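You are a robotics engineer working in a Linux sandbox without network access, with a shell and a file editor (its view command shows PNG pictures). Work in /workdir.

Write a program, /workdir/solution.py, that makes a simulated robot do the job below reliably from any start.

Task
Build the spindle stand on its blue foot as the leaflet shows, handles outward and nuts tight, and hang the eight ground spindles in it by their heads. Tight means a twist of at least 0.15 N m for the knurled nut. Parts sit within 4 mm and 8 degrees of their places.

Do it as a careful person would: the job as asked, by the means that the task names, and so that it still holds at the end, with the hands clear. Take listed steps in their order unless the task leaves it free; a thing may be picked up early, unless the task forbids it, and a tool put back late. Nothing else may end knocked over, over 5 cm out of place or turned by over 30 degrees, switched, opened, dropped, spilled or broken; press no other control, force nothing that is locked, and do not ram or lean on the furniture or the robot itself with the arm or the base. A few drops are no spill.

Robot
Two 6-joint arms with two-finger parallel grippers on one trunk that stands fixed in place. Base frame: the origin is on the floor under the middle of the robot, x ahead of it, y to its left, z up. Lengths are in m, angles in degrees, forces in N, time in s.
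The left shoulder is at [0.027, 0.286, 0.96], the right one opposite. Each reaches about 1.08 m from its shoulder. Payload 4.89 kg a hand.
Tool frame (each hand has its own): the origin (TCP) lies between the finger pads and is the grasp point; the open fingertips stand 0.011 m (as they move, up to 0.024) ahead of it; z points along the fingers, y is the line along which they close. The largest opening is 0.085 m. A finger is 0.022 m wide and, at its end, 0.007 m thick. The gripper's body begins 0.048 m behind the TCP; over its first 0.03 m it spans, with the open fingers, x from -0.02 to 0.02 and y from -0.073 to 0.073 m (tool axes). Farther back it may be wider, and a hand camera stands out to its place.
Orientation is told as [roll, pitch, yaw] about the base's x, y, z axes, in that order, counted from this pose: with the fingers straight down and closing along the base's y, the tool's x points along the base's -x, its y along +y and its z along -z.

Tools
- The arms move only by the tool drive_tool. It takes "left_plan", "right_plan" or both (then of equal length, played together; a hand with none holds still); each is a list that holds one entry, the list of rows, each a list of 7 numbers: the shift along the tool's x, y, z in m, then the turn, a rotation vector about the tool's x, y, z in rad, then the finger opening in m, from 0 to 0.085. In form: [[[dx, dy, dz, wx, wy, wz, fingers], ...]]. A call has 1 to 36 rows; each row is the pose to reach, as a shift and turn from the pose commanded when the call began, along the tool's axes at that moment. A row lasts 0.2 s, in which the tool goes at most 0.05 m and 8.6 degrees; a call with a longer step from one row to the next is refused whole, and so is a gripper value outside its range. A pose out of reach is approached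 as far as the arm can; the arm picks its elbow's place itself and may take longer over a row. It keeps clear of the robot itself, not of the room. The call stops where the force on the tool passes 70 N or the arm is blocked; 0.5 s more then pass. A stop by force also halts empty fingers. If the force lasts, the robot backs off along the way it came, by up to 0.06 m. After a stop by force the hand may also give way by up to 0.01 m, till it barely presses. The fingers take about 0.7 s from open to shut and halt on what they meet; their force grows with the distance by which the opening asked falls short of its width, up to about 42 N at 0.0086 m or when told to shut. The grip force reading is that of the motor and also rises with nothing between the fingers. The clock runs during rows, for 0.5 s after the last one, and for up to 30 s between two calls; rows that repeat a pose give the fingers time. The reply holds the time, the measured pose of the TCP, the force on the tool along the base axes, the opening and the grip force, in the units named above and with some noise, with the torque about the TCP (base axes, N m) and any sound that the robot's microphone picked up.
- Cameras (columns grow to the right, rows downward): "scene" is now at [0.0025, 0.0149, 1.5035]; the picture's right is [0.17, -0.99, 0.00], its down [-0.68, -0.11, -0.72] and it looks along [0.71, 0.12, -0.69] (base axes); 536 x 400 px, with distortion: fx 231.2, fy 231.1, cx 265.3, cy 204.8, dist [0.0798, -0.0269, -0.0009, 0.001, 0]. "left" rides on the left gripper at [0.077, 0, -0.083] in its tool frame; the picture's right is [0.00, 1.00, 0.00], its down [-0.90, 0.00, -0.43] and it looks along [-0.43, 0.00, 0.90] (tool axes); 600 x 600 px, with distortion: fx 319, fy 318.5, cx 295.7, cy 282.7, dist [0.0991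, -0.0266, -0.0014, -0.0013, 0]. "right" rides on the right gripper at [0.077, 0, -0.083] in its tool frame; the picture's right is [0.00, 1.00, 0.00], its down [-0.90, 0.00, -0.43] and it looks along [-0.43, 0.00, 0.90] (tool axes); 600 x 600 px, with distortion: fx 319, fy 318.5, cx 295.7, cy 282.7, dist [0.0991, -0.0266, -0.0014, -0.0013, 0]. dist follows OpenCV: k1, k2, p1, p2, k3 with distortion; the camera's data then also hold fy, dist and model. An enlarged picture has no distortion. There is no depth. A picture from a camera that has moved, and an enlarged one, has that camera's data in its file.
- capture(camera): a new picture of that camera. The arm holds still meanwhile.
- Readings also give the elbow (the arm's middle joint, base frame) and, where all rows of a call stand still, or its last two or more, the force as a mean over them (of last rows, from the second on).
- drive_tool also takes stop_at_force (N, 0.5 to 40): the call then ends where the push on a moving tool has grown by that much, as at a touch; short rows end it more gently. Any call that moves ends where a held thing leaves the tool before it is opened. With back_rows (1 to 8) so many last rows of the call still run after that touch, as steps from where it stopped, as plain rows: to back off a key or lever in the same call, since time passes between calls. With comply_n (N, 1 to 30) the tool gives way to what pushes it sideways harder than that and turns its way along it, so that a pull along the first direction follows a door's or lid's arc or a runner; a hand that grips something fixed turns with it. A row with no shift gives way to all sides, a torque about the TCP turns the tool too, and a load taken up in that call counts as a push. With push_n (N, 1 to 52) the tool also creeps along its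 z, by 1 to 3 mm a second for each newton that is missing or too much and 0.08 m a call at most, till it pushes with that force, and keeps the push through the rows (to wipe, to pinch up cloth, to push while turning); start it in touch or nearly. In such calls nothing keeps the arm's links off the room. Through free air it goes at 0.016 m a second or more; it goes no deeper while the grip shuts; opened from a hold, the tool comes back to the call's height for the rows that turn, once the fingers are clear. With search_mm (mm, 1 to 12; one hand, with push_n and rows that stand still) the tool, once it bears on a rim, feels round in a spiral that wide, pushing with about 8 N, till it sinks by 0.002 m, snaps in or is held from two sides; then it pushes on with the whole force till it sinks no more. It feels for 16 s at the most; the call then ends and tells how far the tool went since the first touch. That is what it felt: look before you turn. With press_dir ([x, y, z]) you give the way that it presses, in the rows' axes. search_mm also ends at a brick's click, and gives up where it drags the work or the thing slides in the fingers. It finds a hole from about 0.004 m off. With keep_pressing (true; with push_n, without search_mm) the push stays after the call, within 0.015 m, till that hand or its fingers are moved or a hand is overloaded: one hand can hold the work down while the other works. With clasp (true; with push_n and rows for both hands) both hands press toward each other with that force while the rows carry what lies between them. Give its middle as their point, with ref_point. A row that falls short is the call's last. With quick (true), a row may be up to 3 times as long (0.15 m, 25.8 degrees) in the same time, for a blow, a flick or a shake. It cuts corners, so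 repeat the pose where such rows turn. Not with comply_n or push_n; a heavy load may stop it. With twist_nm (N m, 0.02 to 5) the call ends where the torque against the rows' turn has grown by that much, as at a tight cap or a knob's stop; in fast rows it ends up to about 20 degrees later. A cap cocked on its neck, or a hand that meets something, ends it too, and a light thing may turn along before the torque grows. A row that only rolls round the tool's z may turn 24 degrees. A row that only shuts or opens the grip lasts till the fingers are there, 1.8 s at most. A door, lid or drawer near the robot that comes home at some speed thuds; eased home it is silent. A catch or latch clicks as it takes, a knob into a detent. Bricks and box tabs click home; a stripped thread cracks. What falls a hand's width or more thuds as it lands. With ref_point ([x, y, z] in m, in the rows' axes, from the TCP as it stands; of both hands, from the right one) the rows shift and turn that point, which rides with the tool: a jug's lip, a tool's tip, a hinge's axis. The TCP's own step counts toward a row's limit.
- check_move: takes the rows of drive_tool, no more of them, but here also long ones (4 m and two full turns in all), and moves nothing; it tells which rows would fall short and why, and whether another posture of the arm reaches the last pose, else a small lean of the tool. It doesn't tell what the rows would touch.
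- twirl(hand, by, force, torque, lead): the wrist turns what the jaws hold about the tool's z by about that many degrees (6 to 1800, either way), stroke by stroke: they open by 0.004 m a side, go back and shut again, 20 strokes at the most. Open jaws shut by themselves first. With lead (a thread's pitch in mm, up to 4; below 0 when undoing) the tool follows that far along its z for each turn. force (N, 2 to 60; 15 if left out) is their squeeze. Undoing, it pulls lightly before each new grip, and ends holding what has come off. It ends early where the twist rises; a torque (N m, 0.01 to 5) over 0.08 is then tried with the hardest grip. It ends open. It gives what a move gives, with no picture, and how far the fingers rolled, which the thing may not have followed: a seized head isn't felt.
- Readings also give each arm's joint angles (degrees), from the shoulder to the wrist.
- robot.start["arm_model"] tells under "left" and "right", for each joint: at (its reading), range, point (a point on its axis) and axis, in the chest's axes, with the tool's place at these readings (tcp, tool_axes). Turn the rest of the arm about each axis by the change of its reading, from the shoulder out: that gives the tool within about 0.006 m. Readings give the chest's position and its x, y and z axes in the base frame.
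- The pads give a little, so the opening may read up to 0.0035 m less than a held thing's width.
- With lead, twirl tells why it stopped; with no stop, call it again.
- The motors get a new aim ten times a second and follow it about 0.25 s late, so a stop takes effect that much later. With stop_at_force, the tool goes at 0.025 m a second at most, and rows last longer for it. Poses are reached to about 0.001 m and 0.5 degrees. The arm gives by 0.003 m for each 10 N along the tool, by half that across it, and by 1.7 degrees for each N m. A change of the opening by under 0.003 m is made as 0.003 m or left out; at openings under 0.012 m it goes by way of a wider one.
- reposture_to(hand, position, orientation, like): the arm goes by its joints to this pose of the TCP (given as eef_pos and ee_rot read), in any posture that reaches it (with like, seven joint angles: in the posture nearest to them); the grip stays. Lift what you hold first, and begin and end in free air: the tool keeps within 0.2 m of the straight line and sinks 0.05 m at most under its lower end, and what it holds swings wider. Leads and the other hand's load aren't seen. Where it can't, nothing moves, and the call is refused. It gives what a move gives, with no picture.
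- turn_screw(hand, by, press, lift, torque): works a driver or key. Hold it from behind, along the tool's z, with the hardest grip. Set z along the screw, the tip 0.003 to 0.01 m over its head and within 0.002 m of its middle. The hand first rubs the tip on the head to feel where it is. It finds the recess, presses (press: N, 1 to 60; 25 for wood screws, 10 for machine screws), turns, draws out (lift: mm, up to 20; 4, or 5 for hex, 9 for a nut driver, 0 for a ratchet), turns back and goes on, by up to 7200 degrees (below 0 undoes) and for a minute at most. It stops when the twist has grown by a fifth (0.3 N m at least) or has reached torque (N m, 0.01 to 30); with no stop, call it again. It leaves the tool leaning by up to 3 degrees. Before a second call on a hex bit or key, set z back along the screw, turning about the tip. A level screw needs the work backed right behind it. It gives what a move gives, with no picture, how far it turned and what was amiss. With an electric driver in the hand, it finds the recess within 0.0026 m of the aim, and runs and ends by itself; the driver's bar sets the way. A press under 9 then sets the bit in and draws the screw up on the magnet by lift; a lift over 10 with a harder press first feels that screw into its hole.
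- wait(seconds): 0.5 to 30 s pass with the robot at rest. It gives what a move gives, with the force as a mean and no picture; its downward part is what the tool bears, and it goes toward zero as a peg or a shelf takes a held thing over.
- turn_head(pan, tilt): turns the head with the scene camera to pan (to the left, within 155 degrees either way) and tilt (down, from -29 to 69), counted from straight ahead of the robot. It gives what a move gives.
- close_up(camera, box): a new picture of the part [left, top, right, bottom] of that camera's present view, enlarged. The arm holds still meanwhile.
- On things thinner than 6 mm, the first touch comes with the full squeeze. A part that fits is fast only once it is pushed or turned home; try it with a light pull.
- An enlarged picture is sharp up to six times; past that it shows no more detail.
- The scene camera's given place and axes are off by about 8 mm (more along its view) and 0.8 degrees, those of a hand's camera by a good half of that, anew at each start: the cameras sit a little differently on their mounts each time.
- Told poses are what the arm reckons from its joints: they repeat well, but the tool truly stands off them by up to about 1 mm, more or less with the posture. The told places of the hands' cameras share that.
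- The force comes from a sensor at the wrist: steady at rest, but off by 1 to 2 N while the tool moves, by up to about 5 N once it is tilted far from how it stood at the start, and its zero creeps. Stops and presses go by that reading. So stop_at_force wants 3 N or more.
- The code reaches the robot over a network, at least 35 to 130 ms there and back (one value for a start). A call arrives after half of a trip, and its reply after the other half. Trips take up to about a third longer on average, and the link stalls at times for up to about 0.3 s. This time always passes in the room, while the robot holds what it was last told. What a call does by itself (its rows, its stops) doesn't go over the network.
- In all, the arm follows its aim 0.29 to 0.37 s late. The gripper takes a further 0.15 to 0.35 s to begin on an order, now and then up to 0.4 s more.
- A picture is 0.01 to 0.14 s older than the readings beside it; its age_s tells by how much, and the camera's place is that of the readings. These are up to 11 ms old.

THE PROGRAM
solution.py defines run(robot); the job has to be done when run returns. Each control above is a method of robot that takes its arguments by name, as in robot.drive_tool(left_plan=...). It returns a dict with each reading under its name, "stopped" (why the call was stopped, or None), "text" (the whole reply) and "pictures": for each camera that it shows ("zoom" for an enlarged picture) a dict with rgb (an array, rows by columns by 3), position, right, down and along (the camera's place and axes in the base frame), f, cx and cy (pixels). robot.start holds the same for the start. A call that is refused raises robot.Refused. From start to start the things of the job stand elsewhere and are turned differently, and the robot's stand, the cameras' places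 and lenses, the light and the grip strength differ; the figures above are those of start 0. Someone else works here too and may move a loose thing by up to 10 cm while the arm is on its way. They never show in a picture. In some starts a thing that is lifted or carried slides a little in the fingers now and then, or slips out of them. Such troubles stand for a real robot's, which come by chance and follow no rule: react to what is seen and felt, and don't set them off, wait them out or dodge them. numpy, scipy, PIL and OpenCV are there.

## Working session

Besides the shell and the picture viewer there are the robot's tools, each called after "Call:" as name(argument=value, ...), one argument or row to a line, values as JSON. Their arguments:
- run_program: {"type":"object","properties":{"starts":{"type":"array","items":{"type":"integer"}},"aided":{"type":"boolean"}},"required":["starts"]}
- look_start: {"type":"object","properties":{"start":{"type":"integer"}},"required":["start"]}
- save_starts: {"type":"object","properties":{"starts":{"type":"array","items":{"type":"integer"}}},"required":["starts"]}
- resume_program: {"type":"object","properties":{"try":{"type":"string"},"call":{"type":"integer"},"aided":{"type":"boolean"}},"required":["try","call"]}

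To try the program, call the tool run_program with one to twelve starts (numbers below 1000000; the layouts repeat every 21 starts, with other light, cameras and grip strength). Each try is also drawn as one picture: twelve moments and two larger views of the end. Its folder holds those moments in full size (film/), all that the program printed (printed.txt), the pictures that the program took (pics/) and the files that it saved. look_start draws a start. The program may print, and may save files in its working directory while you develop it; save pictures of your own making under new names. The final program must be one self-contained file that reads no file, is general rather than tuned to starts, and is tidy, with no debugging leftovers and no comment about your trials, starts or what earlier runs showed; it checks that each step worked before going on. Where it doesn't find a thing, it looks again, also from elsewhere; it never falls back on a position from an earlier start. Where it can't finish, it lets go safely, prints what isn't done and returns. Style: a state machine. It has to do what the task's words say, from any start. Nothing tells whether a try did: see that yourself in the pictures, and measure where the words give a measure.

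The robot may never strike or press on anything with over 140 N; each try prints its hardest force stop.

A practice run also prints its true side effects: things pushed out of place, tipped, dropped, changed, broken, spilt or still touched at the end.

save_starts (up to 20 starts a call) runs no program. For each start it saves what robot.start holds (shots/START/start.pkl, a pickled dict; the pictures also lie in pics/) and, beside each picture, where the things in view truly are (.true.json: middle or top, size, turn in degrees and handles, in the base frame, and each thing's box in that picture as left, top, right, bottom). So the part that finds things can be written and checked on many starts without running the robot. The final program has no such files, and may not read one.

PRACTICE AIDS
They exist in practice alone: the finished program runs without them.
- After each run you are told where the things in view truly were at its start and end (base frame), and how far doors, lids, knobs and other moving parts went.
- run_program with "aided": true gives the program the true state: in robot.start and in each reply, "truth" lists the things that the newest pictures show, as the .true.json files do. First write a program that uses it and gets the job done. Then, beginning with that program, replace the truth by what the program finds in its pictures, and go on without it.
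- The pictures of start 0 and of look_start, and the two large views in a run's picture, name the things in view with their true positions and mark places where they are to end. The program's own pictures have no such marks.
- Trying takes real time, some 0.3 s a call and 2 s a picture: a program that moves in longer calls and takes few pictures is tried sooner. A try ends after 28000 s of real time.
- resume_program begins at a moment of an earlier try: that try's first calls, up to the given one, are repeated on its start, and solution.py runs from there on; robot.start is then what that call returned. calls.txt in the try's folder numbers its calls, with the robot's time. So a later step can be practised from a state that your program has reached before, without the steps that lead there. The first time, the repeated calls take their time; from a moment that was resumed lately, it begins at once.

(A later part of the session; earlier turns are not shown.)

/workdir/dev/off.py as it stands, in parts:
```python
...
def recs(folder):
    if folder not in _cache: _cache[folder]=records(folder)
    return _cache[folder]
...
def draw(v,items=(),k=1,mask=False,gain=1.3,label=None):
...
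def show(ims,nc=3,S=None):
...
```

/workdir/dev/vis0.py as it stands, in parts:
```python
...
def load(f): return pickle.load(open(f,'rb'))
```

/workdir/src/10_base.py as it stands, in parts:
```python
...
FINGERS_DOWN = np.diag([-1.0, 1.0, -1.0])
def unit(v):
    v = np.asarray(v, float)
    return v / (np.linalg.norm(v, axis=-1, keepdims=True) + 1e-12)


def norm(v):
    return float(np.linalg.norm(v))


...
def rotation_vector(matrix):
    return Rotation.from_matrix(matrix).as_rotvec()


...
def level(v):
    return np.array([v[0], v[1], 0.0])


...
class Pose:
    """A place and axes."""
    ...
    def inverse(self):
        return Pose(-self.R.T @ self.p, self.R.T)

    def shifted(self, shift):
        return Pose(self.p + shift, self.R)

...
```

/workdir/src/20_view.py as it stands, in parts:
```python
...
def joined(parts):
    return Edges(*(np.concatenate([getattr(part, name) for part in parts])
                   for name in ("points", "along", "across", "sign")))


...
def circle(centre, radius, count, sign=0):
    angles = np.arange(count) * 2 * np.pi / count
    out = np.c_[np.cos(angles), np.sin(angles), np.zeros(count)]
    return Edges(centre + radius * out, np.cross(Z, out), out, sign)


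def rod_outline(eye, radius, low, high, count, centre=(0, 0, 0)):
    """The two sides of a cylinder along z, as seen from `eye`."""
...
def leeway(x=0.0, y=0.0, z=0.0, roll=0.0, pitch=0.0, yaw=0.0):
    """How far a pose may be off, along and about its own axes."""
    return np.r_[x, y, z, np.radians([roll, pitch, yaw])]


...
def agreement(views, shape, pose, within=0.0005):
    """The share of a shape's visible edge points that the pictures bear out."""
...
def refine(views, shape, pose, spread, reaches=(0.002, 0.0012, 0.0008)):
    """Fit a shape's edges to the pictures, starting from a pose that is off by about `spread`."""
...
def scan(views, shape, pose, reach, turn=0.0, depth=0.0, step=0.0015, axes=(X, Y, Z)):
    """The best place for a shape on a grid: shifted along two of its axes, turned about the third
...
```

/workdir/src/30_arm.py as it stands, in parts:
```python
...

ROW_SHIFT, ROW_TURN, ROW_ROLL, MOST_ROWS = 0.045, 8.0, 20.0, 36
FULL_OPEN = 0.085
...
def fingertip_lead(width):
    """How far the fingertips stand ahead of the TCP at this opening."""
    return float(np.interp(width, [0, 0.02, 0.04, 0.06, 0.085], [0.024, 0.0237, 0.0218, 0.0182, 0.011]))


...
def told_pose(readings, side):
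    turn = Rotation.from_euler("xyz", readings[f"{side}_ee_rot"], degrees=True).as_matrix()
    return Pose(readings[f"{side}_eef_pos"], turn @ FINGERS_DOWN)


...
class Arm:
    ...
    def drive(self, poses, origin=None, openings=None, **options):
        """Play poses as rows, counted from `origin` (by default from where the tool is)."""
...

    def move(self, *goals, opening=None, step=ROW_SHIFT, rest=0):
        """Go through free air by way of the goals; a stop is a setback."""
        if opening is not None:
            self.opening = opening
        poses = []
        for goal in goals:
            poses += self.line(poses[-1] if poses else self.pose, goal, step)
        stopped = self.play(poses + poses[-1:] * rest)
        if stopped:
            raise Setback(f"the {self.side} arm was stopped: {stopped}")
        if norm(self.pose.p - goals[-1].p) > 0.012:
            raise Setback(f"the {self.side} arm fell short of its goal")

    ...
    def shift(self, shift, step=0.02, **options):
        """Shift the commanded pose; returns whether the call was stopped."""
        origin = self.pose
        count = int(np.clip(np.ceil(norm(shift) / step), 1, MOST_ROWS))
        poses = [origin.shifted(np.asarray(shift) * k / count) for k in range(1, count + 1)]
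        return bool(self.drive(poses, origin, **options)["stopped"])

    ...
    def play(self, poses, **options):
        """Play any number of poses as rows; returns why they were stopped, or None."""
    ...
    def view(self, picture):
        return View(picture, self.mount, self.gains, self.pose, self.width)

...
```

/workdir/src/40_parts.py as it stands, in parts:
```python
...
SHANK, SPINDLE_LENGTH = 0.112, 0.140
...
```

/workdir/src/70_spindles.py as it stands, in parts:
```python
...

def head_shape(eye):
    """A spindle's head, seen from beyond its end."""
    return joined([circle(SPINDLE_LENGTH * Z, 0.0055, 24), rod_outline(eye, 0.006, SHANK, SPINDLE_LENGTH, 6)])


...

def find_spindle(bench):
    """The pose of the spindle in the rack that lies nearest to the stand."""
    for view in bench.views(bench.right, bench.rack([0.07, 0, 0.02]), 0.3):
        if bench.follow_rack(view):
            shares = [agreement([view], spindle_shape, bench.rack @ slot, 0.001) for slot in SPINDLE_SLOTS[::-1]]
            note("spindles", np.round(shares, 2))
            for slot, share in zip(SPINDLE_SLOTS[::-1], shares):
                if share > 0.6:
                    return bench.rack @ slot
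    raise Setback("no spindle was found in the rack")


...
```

View /workdir/pics/m.png

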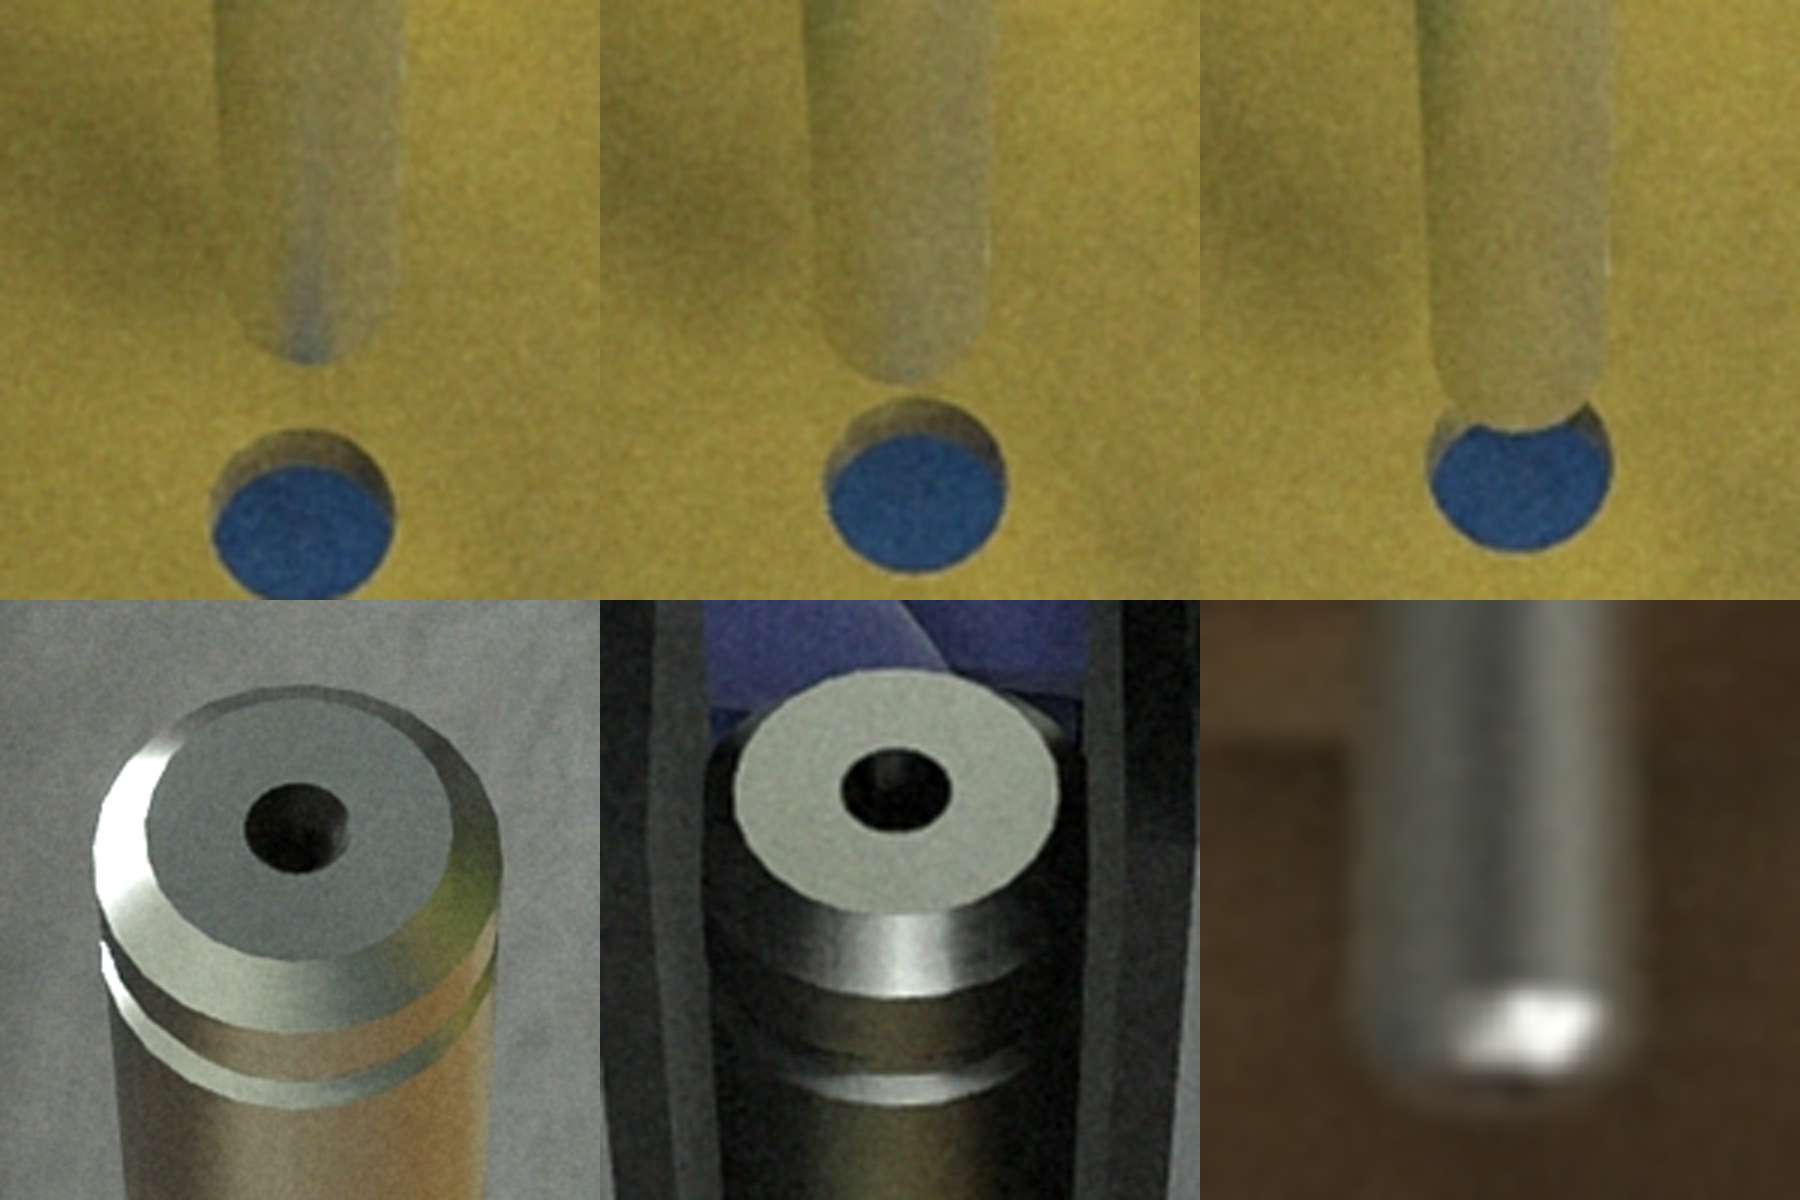

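```bash
cd /workdir && cat > dev/t.py <<'E'
exec(open('/workdir/dev/off.py').read())
f='016_start1'; acc={}
for k,name,kw,r in recs(f):
    acc.update(r)
    if 383<=k<=405:
        x=''
        if r.get('pictures') and 'camera' in kw:
            p=list(r['pictures'].values())[0]; T=told_pose(acc,kw['camera']); x=(T.inverse()(p['position'])*1e3).round(1),p.get('age_s')
        print(k,name,'left_eef_pos' in r,acc['clock'],acc['left_eef_pos'],acc['left_ee_rot'],acc['left_force'],x, list(r.get('pictures',{})))
print([r for k,name,kw,r in recs(f) if k==386][0]['text'])
print([r for k,name,kw,r in recs(f) if k==402][0]['text'][:700])
E
python3 dev/t.py
```

```text
383 drive_tool True 1426.4 [0.6821, -0.0079, 1.0158] [39.8, -9.8, -168.2] [1.7, 0.2, 0.9]  []
384 drive_tool True 1427.4 [0.6849, -0.0227, 1.0111] [44.7, 0.0, -179.6] [1.0, 0.1, 0.7]  []
385 drive_tool True 1428.2 [0.6837, -0.0442, 0.99] [44.9, -0.1, 179.9] [1.6, 0.4, 1.0]  []
386 close_up False 1428.2 [0.6837, -0.0442, 0.99] [44.9, -0.1, 179.9] [1.6, 0.4, 1.0] (array([ 78.3,  -0. , -81.9]), 0.05) ['zoom']
387 drive_tool True 1429.2 [0.6917, -0.0438, 0.9927] [44.9, -0.1, -179.6] [1.5, 0.2, 0.5]  []
388 drive_tool True 1430.0 [0.6916, -0.0438, 0.9925] [45.0, 0.0, -179.6] [2.0, 0.2, 0.4]  []
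389 drive_tool True 1430.9 [0.6905, -0.0441, 0.9926] [45.0, 0.0, -179.6] [1.9, 0.1, 0.5]  []
390 drive_tool True 1433.0 [0.6911, -0.0698, 0.9668] [45.0, 0.0, -179.6] [1.9, 0.3, 1.3]  []
391 drive_tool True 1434.2 [0.6913, -0.0699, 0.9668] [45.0, 0.0, -179.6] [1.7, 0.3, 1.1]  []
392 drive_tool True 1435.4 [0.6913, -0.07, 0.9667] [44.9, 0.0, -179.6] [1.9, 0.2, 1.0]  []
393 drive_tool True 1436.6 [0.6913, -0.0701, 0.9667] [44.9, 0.0, -179.6] [1.5, 0.4, 0.9]  []
394 drive_tool True 1441.7 [0.691, -0.0696, 1.0585] [-3.8, -1.2, -15.2] [1.0, -0.3, -0.7]  []
395 drive_tool True 1444.3 [0.7232, 0.1805, 1.0341] [-0.2, -0.3, -0.2] [0.7, -0.6, -0.5]  []
396 capture False 1444.3 [0.7232, 0.1805, 1.0341] [-0.2, -0.3, -0.2] [0.7, -0.6, -0.5] (array([ 75.5,  -0.5, -82.2]), 0.032) ['left']
397 close_up False 1444.3 [0.7232, 0.1805, 1.0341] [-0.2, -0.3, -0.2] [0.7, -0.6, -0.5] (array([ 75.4,  -0.6, -82. ]), 0.032) ['zoom']
398 drive_tool True 1445.3 [0.7219, 0.1802, 1.0259] [0.1, 0.3, -0.2] [0.7, -0.7, -0.2]  []
399 drive_tool True 1446.1 [0.722, 0.1803, 1.0258] [0.1, 0.4, -0.2] [0.5, -0.8, -0.3]  []
400 drive_tool True 1446.9 [0.723, 0.1804, 1.0254] [0.1, 0.4, -0.2] [0.7, -0.4, -0.2]  []
401 drive_tool True 1447.9 [0.723, 0.1804, 1.0255] [0.1, 0.4, -0.2] [0.8, -0.6, -0.3]  []
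402 drive_tool True 1449.1 [0.7224, 0.1797, 1.0235] [0.1, 0.3, -0.2] [0.8, -0.6, 0.3]  []
403 drive_tool True 1450.1 [0.7224, 0.1807, 1.0354] [0.1, 0.4, -0.7] [1.4, -0.6, -0.9]  []
404 capture False 1450.1 [0.7224, 0.1807, 1.0354] [0.1, 0.4, -0.7] [1.4, -0.6, -0.9] (array([ 75.8,  -0.5, -82. ]), 0.046) ['left']
405 close_up False 1450.1 [0.7224, 0.1807, 1.0354] [0.1, 0.4, -0.7] [1.4, -0.6, -0.9] (array([ 75.8,  -0.6, -81.9]), 0.023) ['zoom']
5.01 times; it has an f, cx and cy of its own
clock: 1449.1
left_eef_pos: [0.7224, 0.1797, 1.0235]
left_ee_rot: [0.1, 0.3, -0.2]
left_force: [0.8, -0.6, 0.3]
left_wrist_torque: [0.13, 0.11, 0.03]
left_width: 0.012
left_gripper_force: 27.6
left_joint angles: [9.0, 29.1, 0.0, 70.4, 99.2, 90.1, 8.8]
left_elbow: [0.2629, 0.3811, 1.3313]
right_eef_pos: [0.6847, -0.1879, 0.9524]
right_ee_rot: [-0.1, -55.1, 90.2]
right_force: [-3.0, 1.2, 0.4]
right_wrist_torque: [-0.14, -0.25, -0.4]
right_width: 0.0305
right_gripper_force: 0.2
right_joint angles: [-9.3, 27.0, 0.0, 98.0, 112.0, 36.0, -106.1]
right_elbow: [0.252, -0.4441, 1.3389]
left joints allow a turn about the tool's z of: [180.0, -160.0]
chest position: [-0.0001, -0.0001, 0.9601]
chest axes
```

```bash
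cd /workdir && cat > dev/t.py <<'E'
exec(open('/workdir/dev/off.py').read())
for f in ('010_start1','015_start1'):
    acc={}; ref={}
    for k,name,kw,r in recs(f):
        acc.update(r)
        if k==0 or name=='start':
            for s in ('left','right'):
                p=r['pictures'][s]; ref[s]=told_pose(r,s).inverse()@Pose(p['position'],np.column_stack([p[n] for n in ('right','down','along')])); print(s,ref[s].p)
        if name=='capture':
            s=kw['camera']; p=r['pictures'][s]; T=Pose(p['position'],np.column_stack([p[n] for n in ('right','down','along')]))@ref[s].inverse(); P=told_pose(acc,s)
            rows=np.array(last.get(s+'_plan',[[[0]*7]])[0]); step=np.diff(np.vstack([np.zeros(7),rows]),axis=0)[-1]
            print(k,s,((T.p-P.p)*1e3).round(1),np.degrees(rotation_vector(T.R@P.R.T)).round(2),'last step',round(norm(step[:3])*1e3),round(np.degrees(norm(step[3:6]))))
        if name=='drive_tool': last=kw
E
python3 dev/t.py | head -60
```

```text
left [ 0.0756 -0.0004 -0.0821]
right [ 0.0763  0.0006 -0.0825]
3 left [ 0.4  0.2 -0.1] [-0.01 -0.04  0.05] last step 42 4
5 left [ 2.2  0.6 -0. ] [-0.02 -0.05  0.04] last step 27 0
7 left [0.4 0.4 0.4] [ 0.02  0.   -0.04] last step 27 0
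9 left [ 0.4 -1.5  0.4] [ 0.06 -0.01 -0.02] last step 27 0
11 left [ 0.1  0.6 -0.7] [-0.01  0.03  0.05] last step 36 0
13 left [ 0.3  0.1 -1.5] [-0.05 -0.01 -0.01] last step 42 0
15 left [-0.4  0.2 -0.4] [-0.03 -0.01  0.01] last step 36 0
17 left [0.5 0.4 0. ] [-0.02  0.01 -0.02] last step 23 7
19 right [-0.1  0.   0.2] [ 0.02  0.   -0.04] last step 40 2
22 left [0.4 0.4 0.1] [ 0.05 -0.05 -0.04] last step 44 0
30 left [ 0.7  0.3 -0.6] [ 0.02 -0.04  0.01] last step 37 0
32 left [0.2 0.7 0.2] [ 0.02 -0.   -0.01] last step 5 0
35 right [-0.3  0.7 -0.1] [ 0.01  0.   -0.03] last step 27 0
37 right [ 0.6 -0.4 -0.2] [-0.07  0.05  0.01] last step 27 0
39 right [ 1.1  0.5 -0.2] [-0.05 -0.06 -0.04] last step 27 0
41 right [ 0.4 -0.2 -0.3] [-0.05  0.05  0.02] last step 36 0
43 right [ 0.4 -0.2 -0.6] [-0.05  0.03 -0.03] last step 42 0
45 right [ 0.5 -0.4 -1. ] [-0.05  0.08 -0.04] last step 36 0
48 left [ 0.3  0.5 -0. ] [ 0.02 -0.02 -0.03] last step 44 3
50 left [-0.3 -0.  -0.4] [-0.02 -0.06  0.  ] last step 43 0
59 left [-0.1 -0.5 -0.8] [-0.03  0.05 -0.02] last step 35 0
67 left [-0.5 -0.  -0.6] [-0.02 -0.03  0.02] last step 20 0
69 left [-0.3 -0.1 -0.8] [-0.04 -0.    0.02] last step 43 0
75 left [-0.5 -0.  -0.9] [ 0.02 -0.02  0.05] last step 35 0
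86 left [-0.2 -0.2 -0.5] [ 0.03 -0.02  0.06] last step 20 0
88 left [-0.1 -0.  -0.8] [-0.01  0.01  0.01] last step 43 0
97 left [-0.2 -0.2 -1. ] [ 0.01 -0.02  0.02] last step 35 0
108 left [-0.5 -0.  -0.8] [ 0.02 -0.03  0.04] last step 15 0
110 left [ 0.  -0.  -1.3] [-0.17 -0.04 -0.05] last step 43 0
117 left [-0.2  0.1 -1.1] [ 0.   -0.01  0.04] last step 35 0
123 left [-0.5 -0.1 -0.8] [ 0.04 -0.06  0.06] last step 15 0
125 left [-0.2 -0.1  0.3] [ 0.07 -0.05  0.02] last step 44 4
127 left [ 0.7  0.8 -0.1] [-0.09 -0.03 -0.04] last step 44 0
left [ 0.0756 -0.0004 -0.0821]
right [ 0.0763  0.0006 -0.0825]
200 right [ 0.5 -0.2  0. ] [ 0.    0.08 -0.03] last step 0 0
251 left [ 0.1  0.4 -0. ] [ 0.04 -0.06 -0.01] last step 43 0
265 right [0.1 0.1 0.3] [ 0.02  0.   -0.01] last step 1 0
282 left [0.2 0.8 0.4] [-0.03  0.02  0.02] last step 43 0
297 right [ 0.4 -0.1  0. ] [-0.02  0.07 -0.03] last step 1 0
313 left [0.2 0.4 0.4] [-0.01 -0.01 -0.02] last step 42 0
327 right [ 0.3 -0.2 -0.1] [-0.    0.07 -0.08] last step 1 0
362 left [ 0.5  0.6 -0.1] [-0.05 -0.04 -0.04] last step 42 0
```

```bash
cd /workdir && python3 - <<'E'
s=open('/workdir/src/30_arm.py').read()
s=s.replace("def move(self, *goals, opening=None, step=ROW_SHIFT, rest=0):","def move(self, *goals, opening=None, step=ROW_SHIFT):")
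s=s.replace("stopped = self.play(poses + poses[-1:] * rest)","stopped = self.play(poses + poses[-1:] * RESTING_ROWS)")
s=s.replace("ROW_SHIFT, ROW_TURN, ROW_ROLL, MOST_ROWS = 0.045, 8.0, 20.0, 36","ROW_SHIFT, ROW_TURN, ROW_ROLL, MOST_ROWS, RESTING_ROWS = 0.045, 8.0, 20.0, 36, 2")
s=s.replace('''        count = int(np.clip(np.ceil(norm(shift) / step), 1, MOST_ROWS))
        poses = [origin.shifted(np.asarray(shift) * k / count) for k in range(1, count + 1)]
        return bool(self.drive(poses, origin, **options)["stopped"])''','''        count = int(np.clip(np.ceil(norm(shift) / step), 1, MOST_ROWS - 1))
        poses = [origin.shifted(np.asarray(shift) * k / count) for k in range(1, count + 1)]
        return bool(self.drive(poses + poses[-1:], origin, **options)["stopped"])''')
open('/workdir/src/30_arm.py','w').write(s)
s=open('/workdir/src/70_spindles.py').read()
a=s.index('def head_shape'); b=s.index('def find_spindle')
s=s[:a]+'''def head_face(eye):
    """The end face of a spindle's head, with its dark centre hole."""
    return joined([circle(SPINDLE_LENGTH * Z, 0.0045, 24), circle(SPINDLE_LENGTH * Z, 0.0015, 16, 1)])


def head_shape(eye):
    return joined([head_face(eye), rod_outline(eye, 0.006, SHANK, SPINDLE_LENGTH - 0.006, 5)])


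def tip_shape(eye):
    """A spindle's lower end, seen steeply from above."""
    rim = circle(0.0012 * Z, 0.004, 40)
    return joined([rim[rim.across @ unit(level(eye)) > 0.1], rod_outline(eye, 0.004, 0.002, 0.03, 6)])


'''+s[b:]
open('/workdir/src/70_spindles.py','w').write(s)
E
cat > dev/t.py <<'E'
exec(open('/workdir/dev/off.py').read())
n,d,arms=pickle.load(open(f'/workdir/runs/010_start1/state_foot.pkl','rb')); M=arms[0][0]; MR=arms[1][0]
f='016_start1'; ims=[]
for k in (397,405,413,421,429):
    v=view(f,k,M); T=v.tool
    g=Pose(T([0,0,fingertip_lead(0.012)+0.12]),T.R@FINGERS_DOWN)
    h=scan([v],head_face,g,0.008,step=0.0005); h=refine([v],head_face,h,leeway(0.001,0.001,0.002),(0.0008,0.0005,0.0003))
    t=scan([v],tip_shape,h,0.009,step=0.0006); t2=refine([v],tip_shape,t,leeway(0.001,0.001),(0.0008,0.0005))
    print(k,'head',T.inverse()(h(0.14*Z))*1e3,agreement([v],head_face,h,0.0002),'tip',T.inverse()(t.p)*1e3,T.inverse()(t2.p)*1e3,agreement([v],tip_shape,t2,0.0004))
    ims.append(draw(v,[(head_face,h),(tip_shape,t2)]))
v=view(f,386,M); T=v.tool
g=Pose(T([0,0,fingertip_lead(0.012)+0.12+0.035]),T.R@FINGERS_DOWN)
h=scan([v],head_shape,g,0.008,step=0.0005); h=refine([v],head_shape,h,leeway(0.001,0.001,0.002),(0.0008,0.0005,0.0003))
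print('head',T.inverse()(h(0.14*Z))*1e3,T.inverse()(g(0.14*Z))*1e3,agreement([v],head_shape,h,0.0002)); ims.append(draw(v,[(head_shape,h)]))
show(ims,3,600)
E
python3 dev/t.py
```

```text
397 head [-6.8581 -0.3347  3.839 ] 0.975 tip [ -0.8581   4.4653 143.839 ] [ -0.5452   4.7454 143.839 ] 0.4666666666666667
405 head [-6.6129 -0.2386  3.7874] 1.0 tip [  2.3871  -0.8386 143.7874] [  2.6309  -0.7178 143.7874] 0.7419354838709677
413 head [-7.5409 -0.2343  3.565 ] 1.0 tip [ -1.5409  -0.2343 143.565 ] [ -1.345   -0.3931 143.565 ] 0.8709677419354839
421 head [-7.129  -0.5519  3.3373] 1.0 tip [  1.871   -1.1519 143.3373] [  2.7208  -1.3318 143.3373] 0.7741935483870968
429 head [-7.1115 -0.1446  3.822 ] 1.0 tip [  1.8885  -1.3446 143.822 ] [  1.9701  -1.4727 143.822 ] 0.3870967741935484
head [ 3.0743  1.9949 38.8404] [ 0.    0.   38.82] 0.96
```

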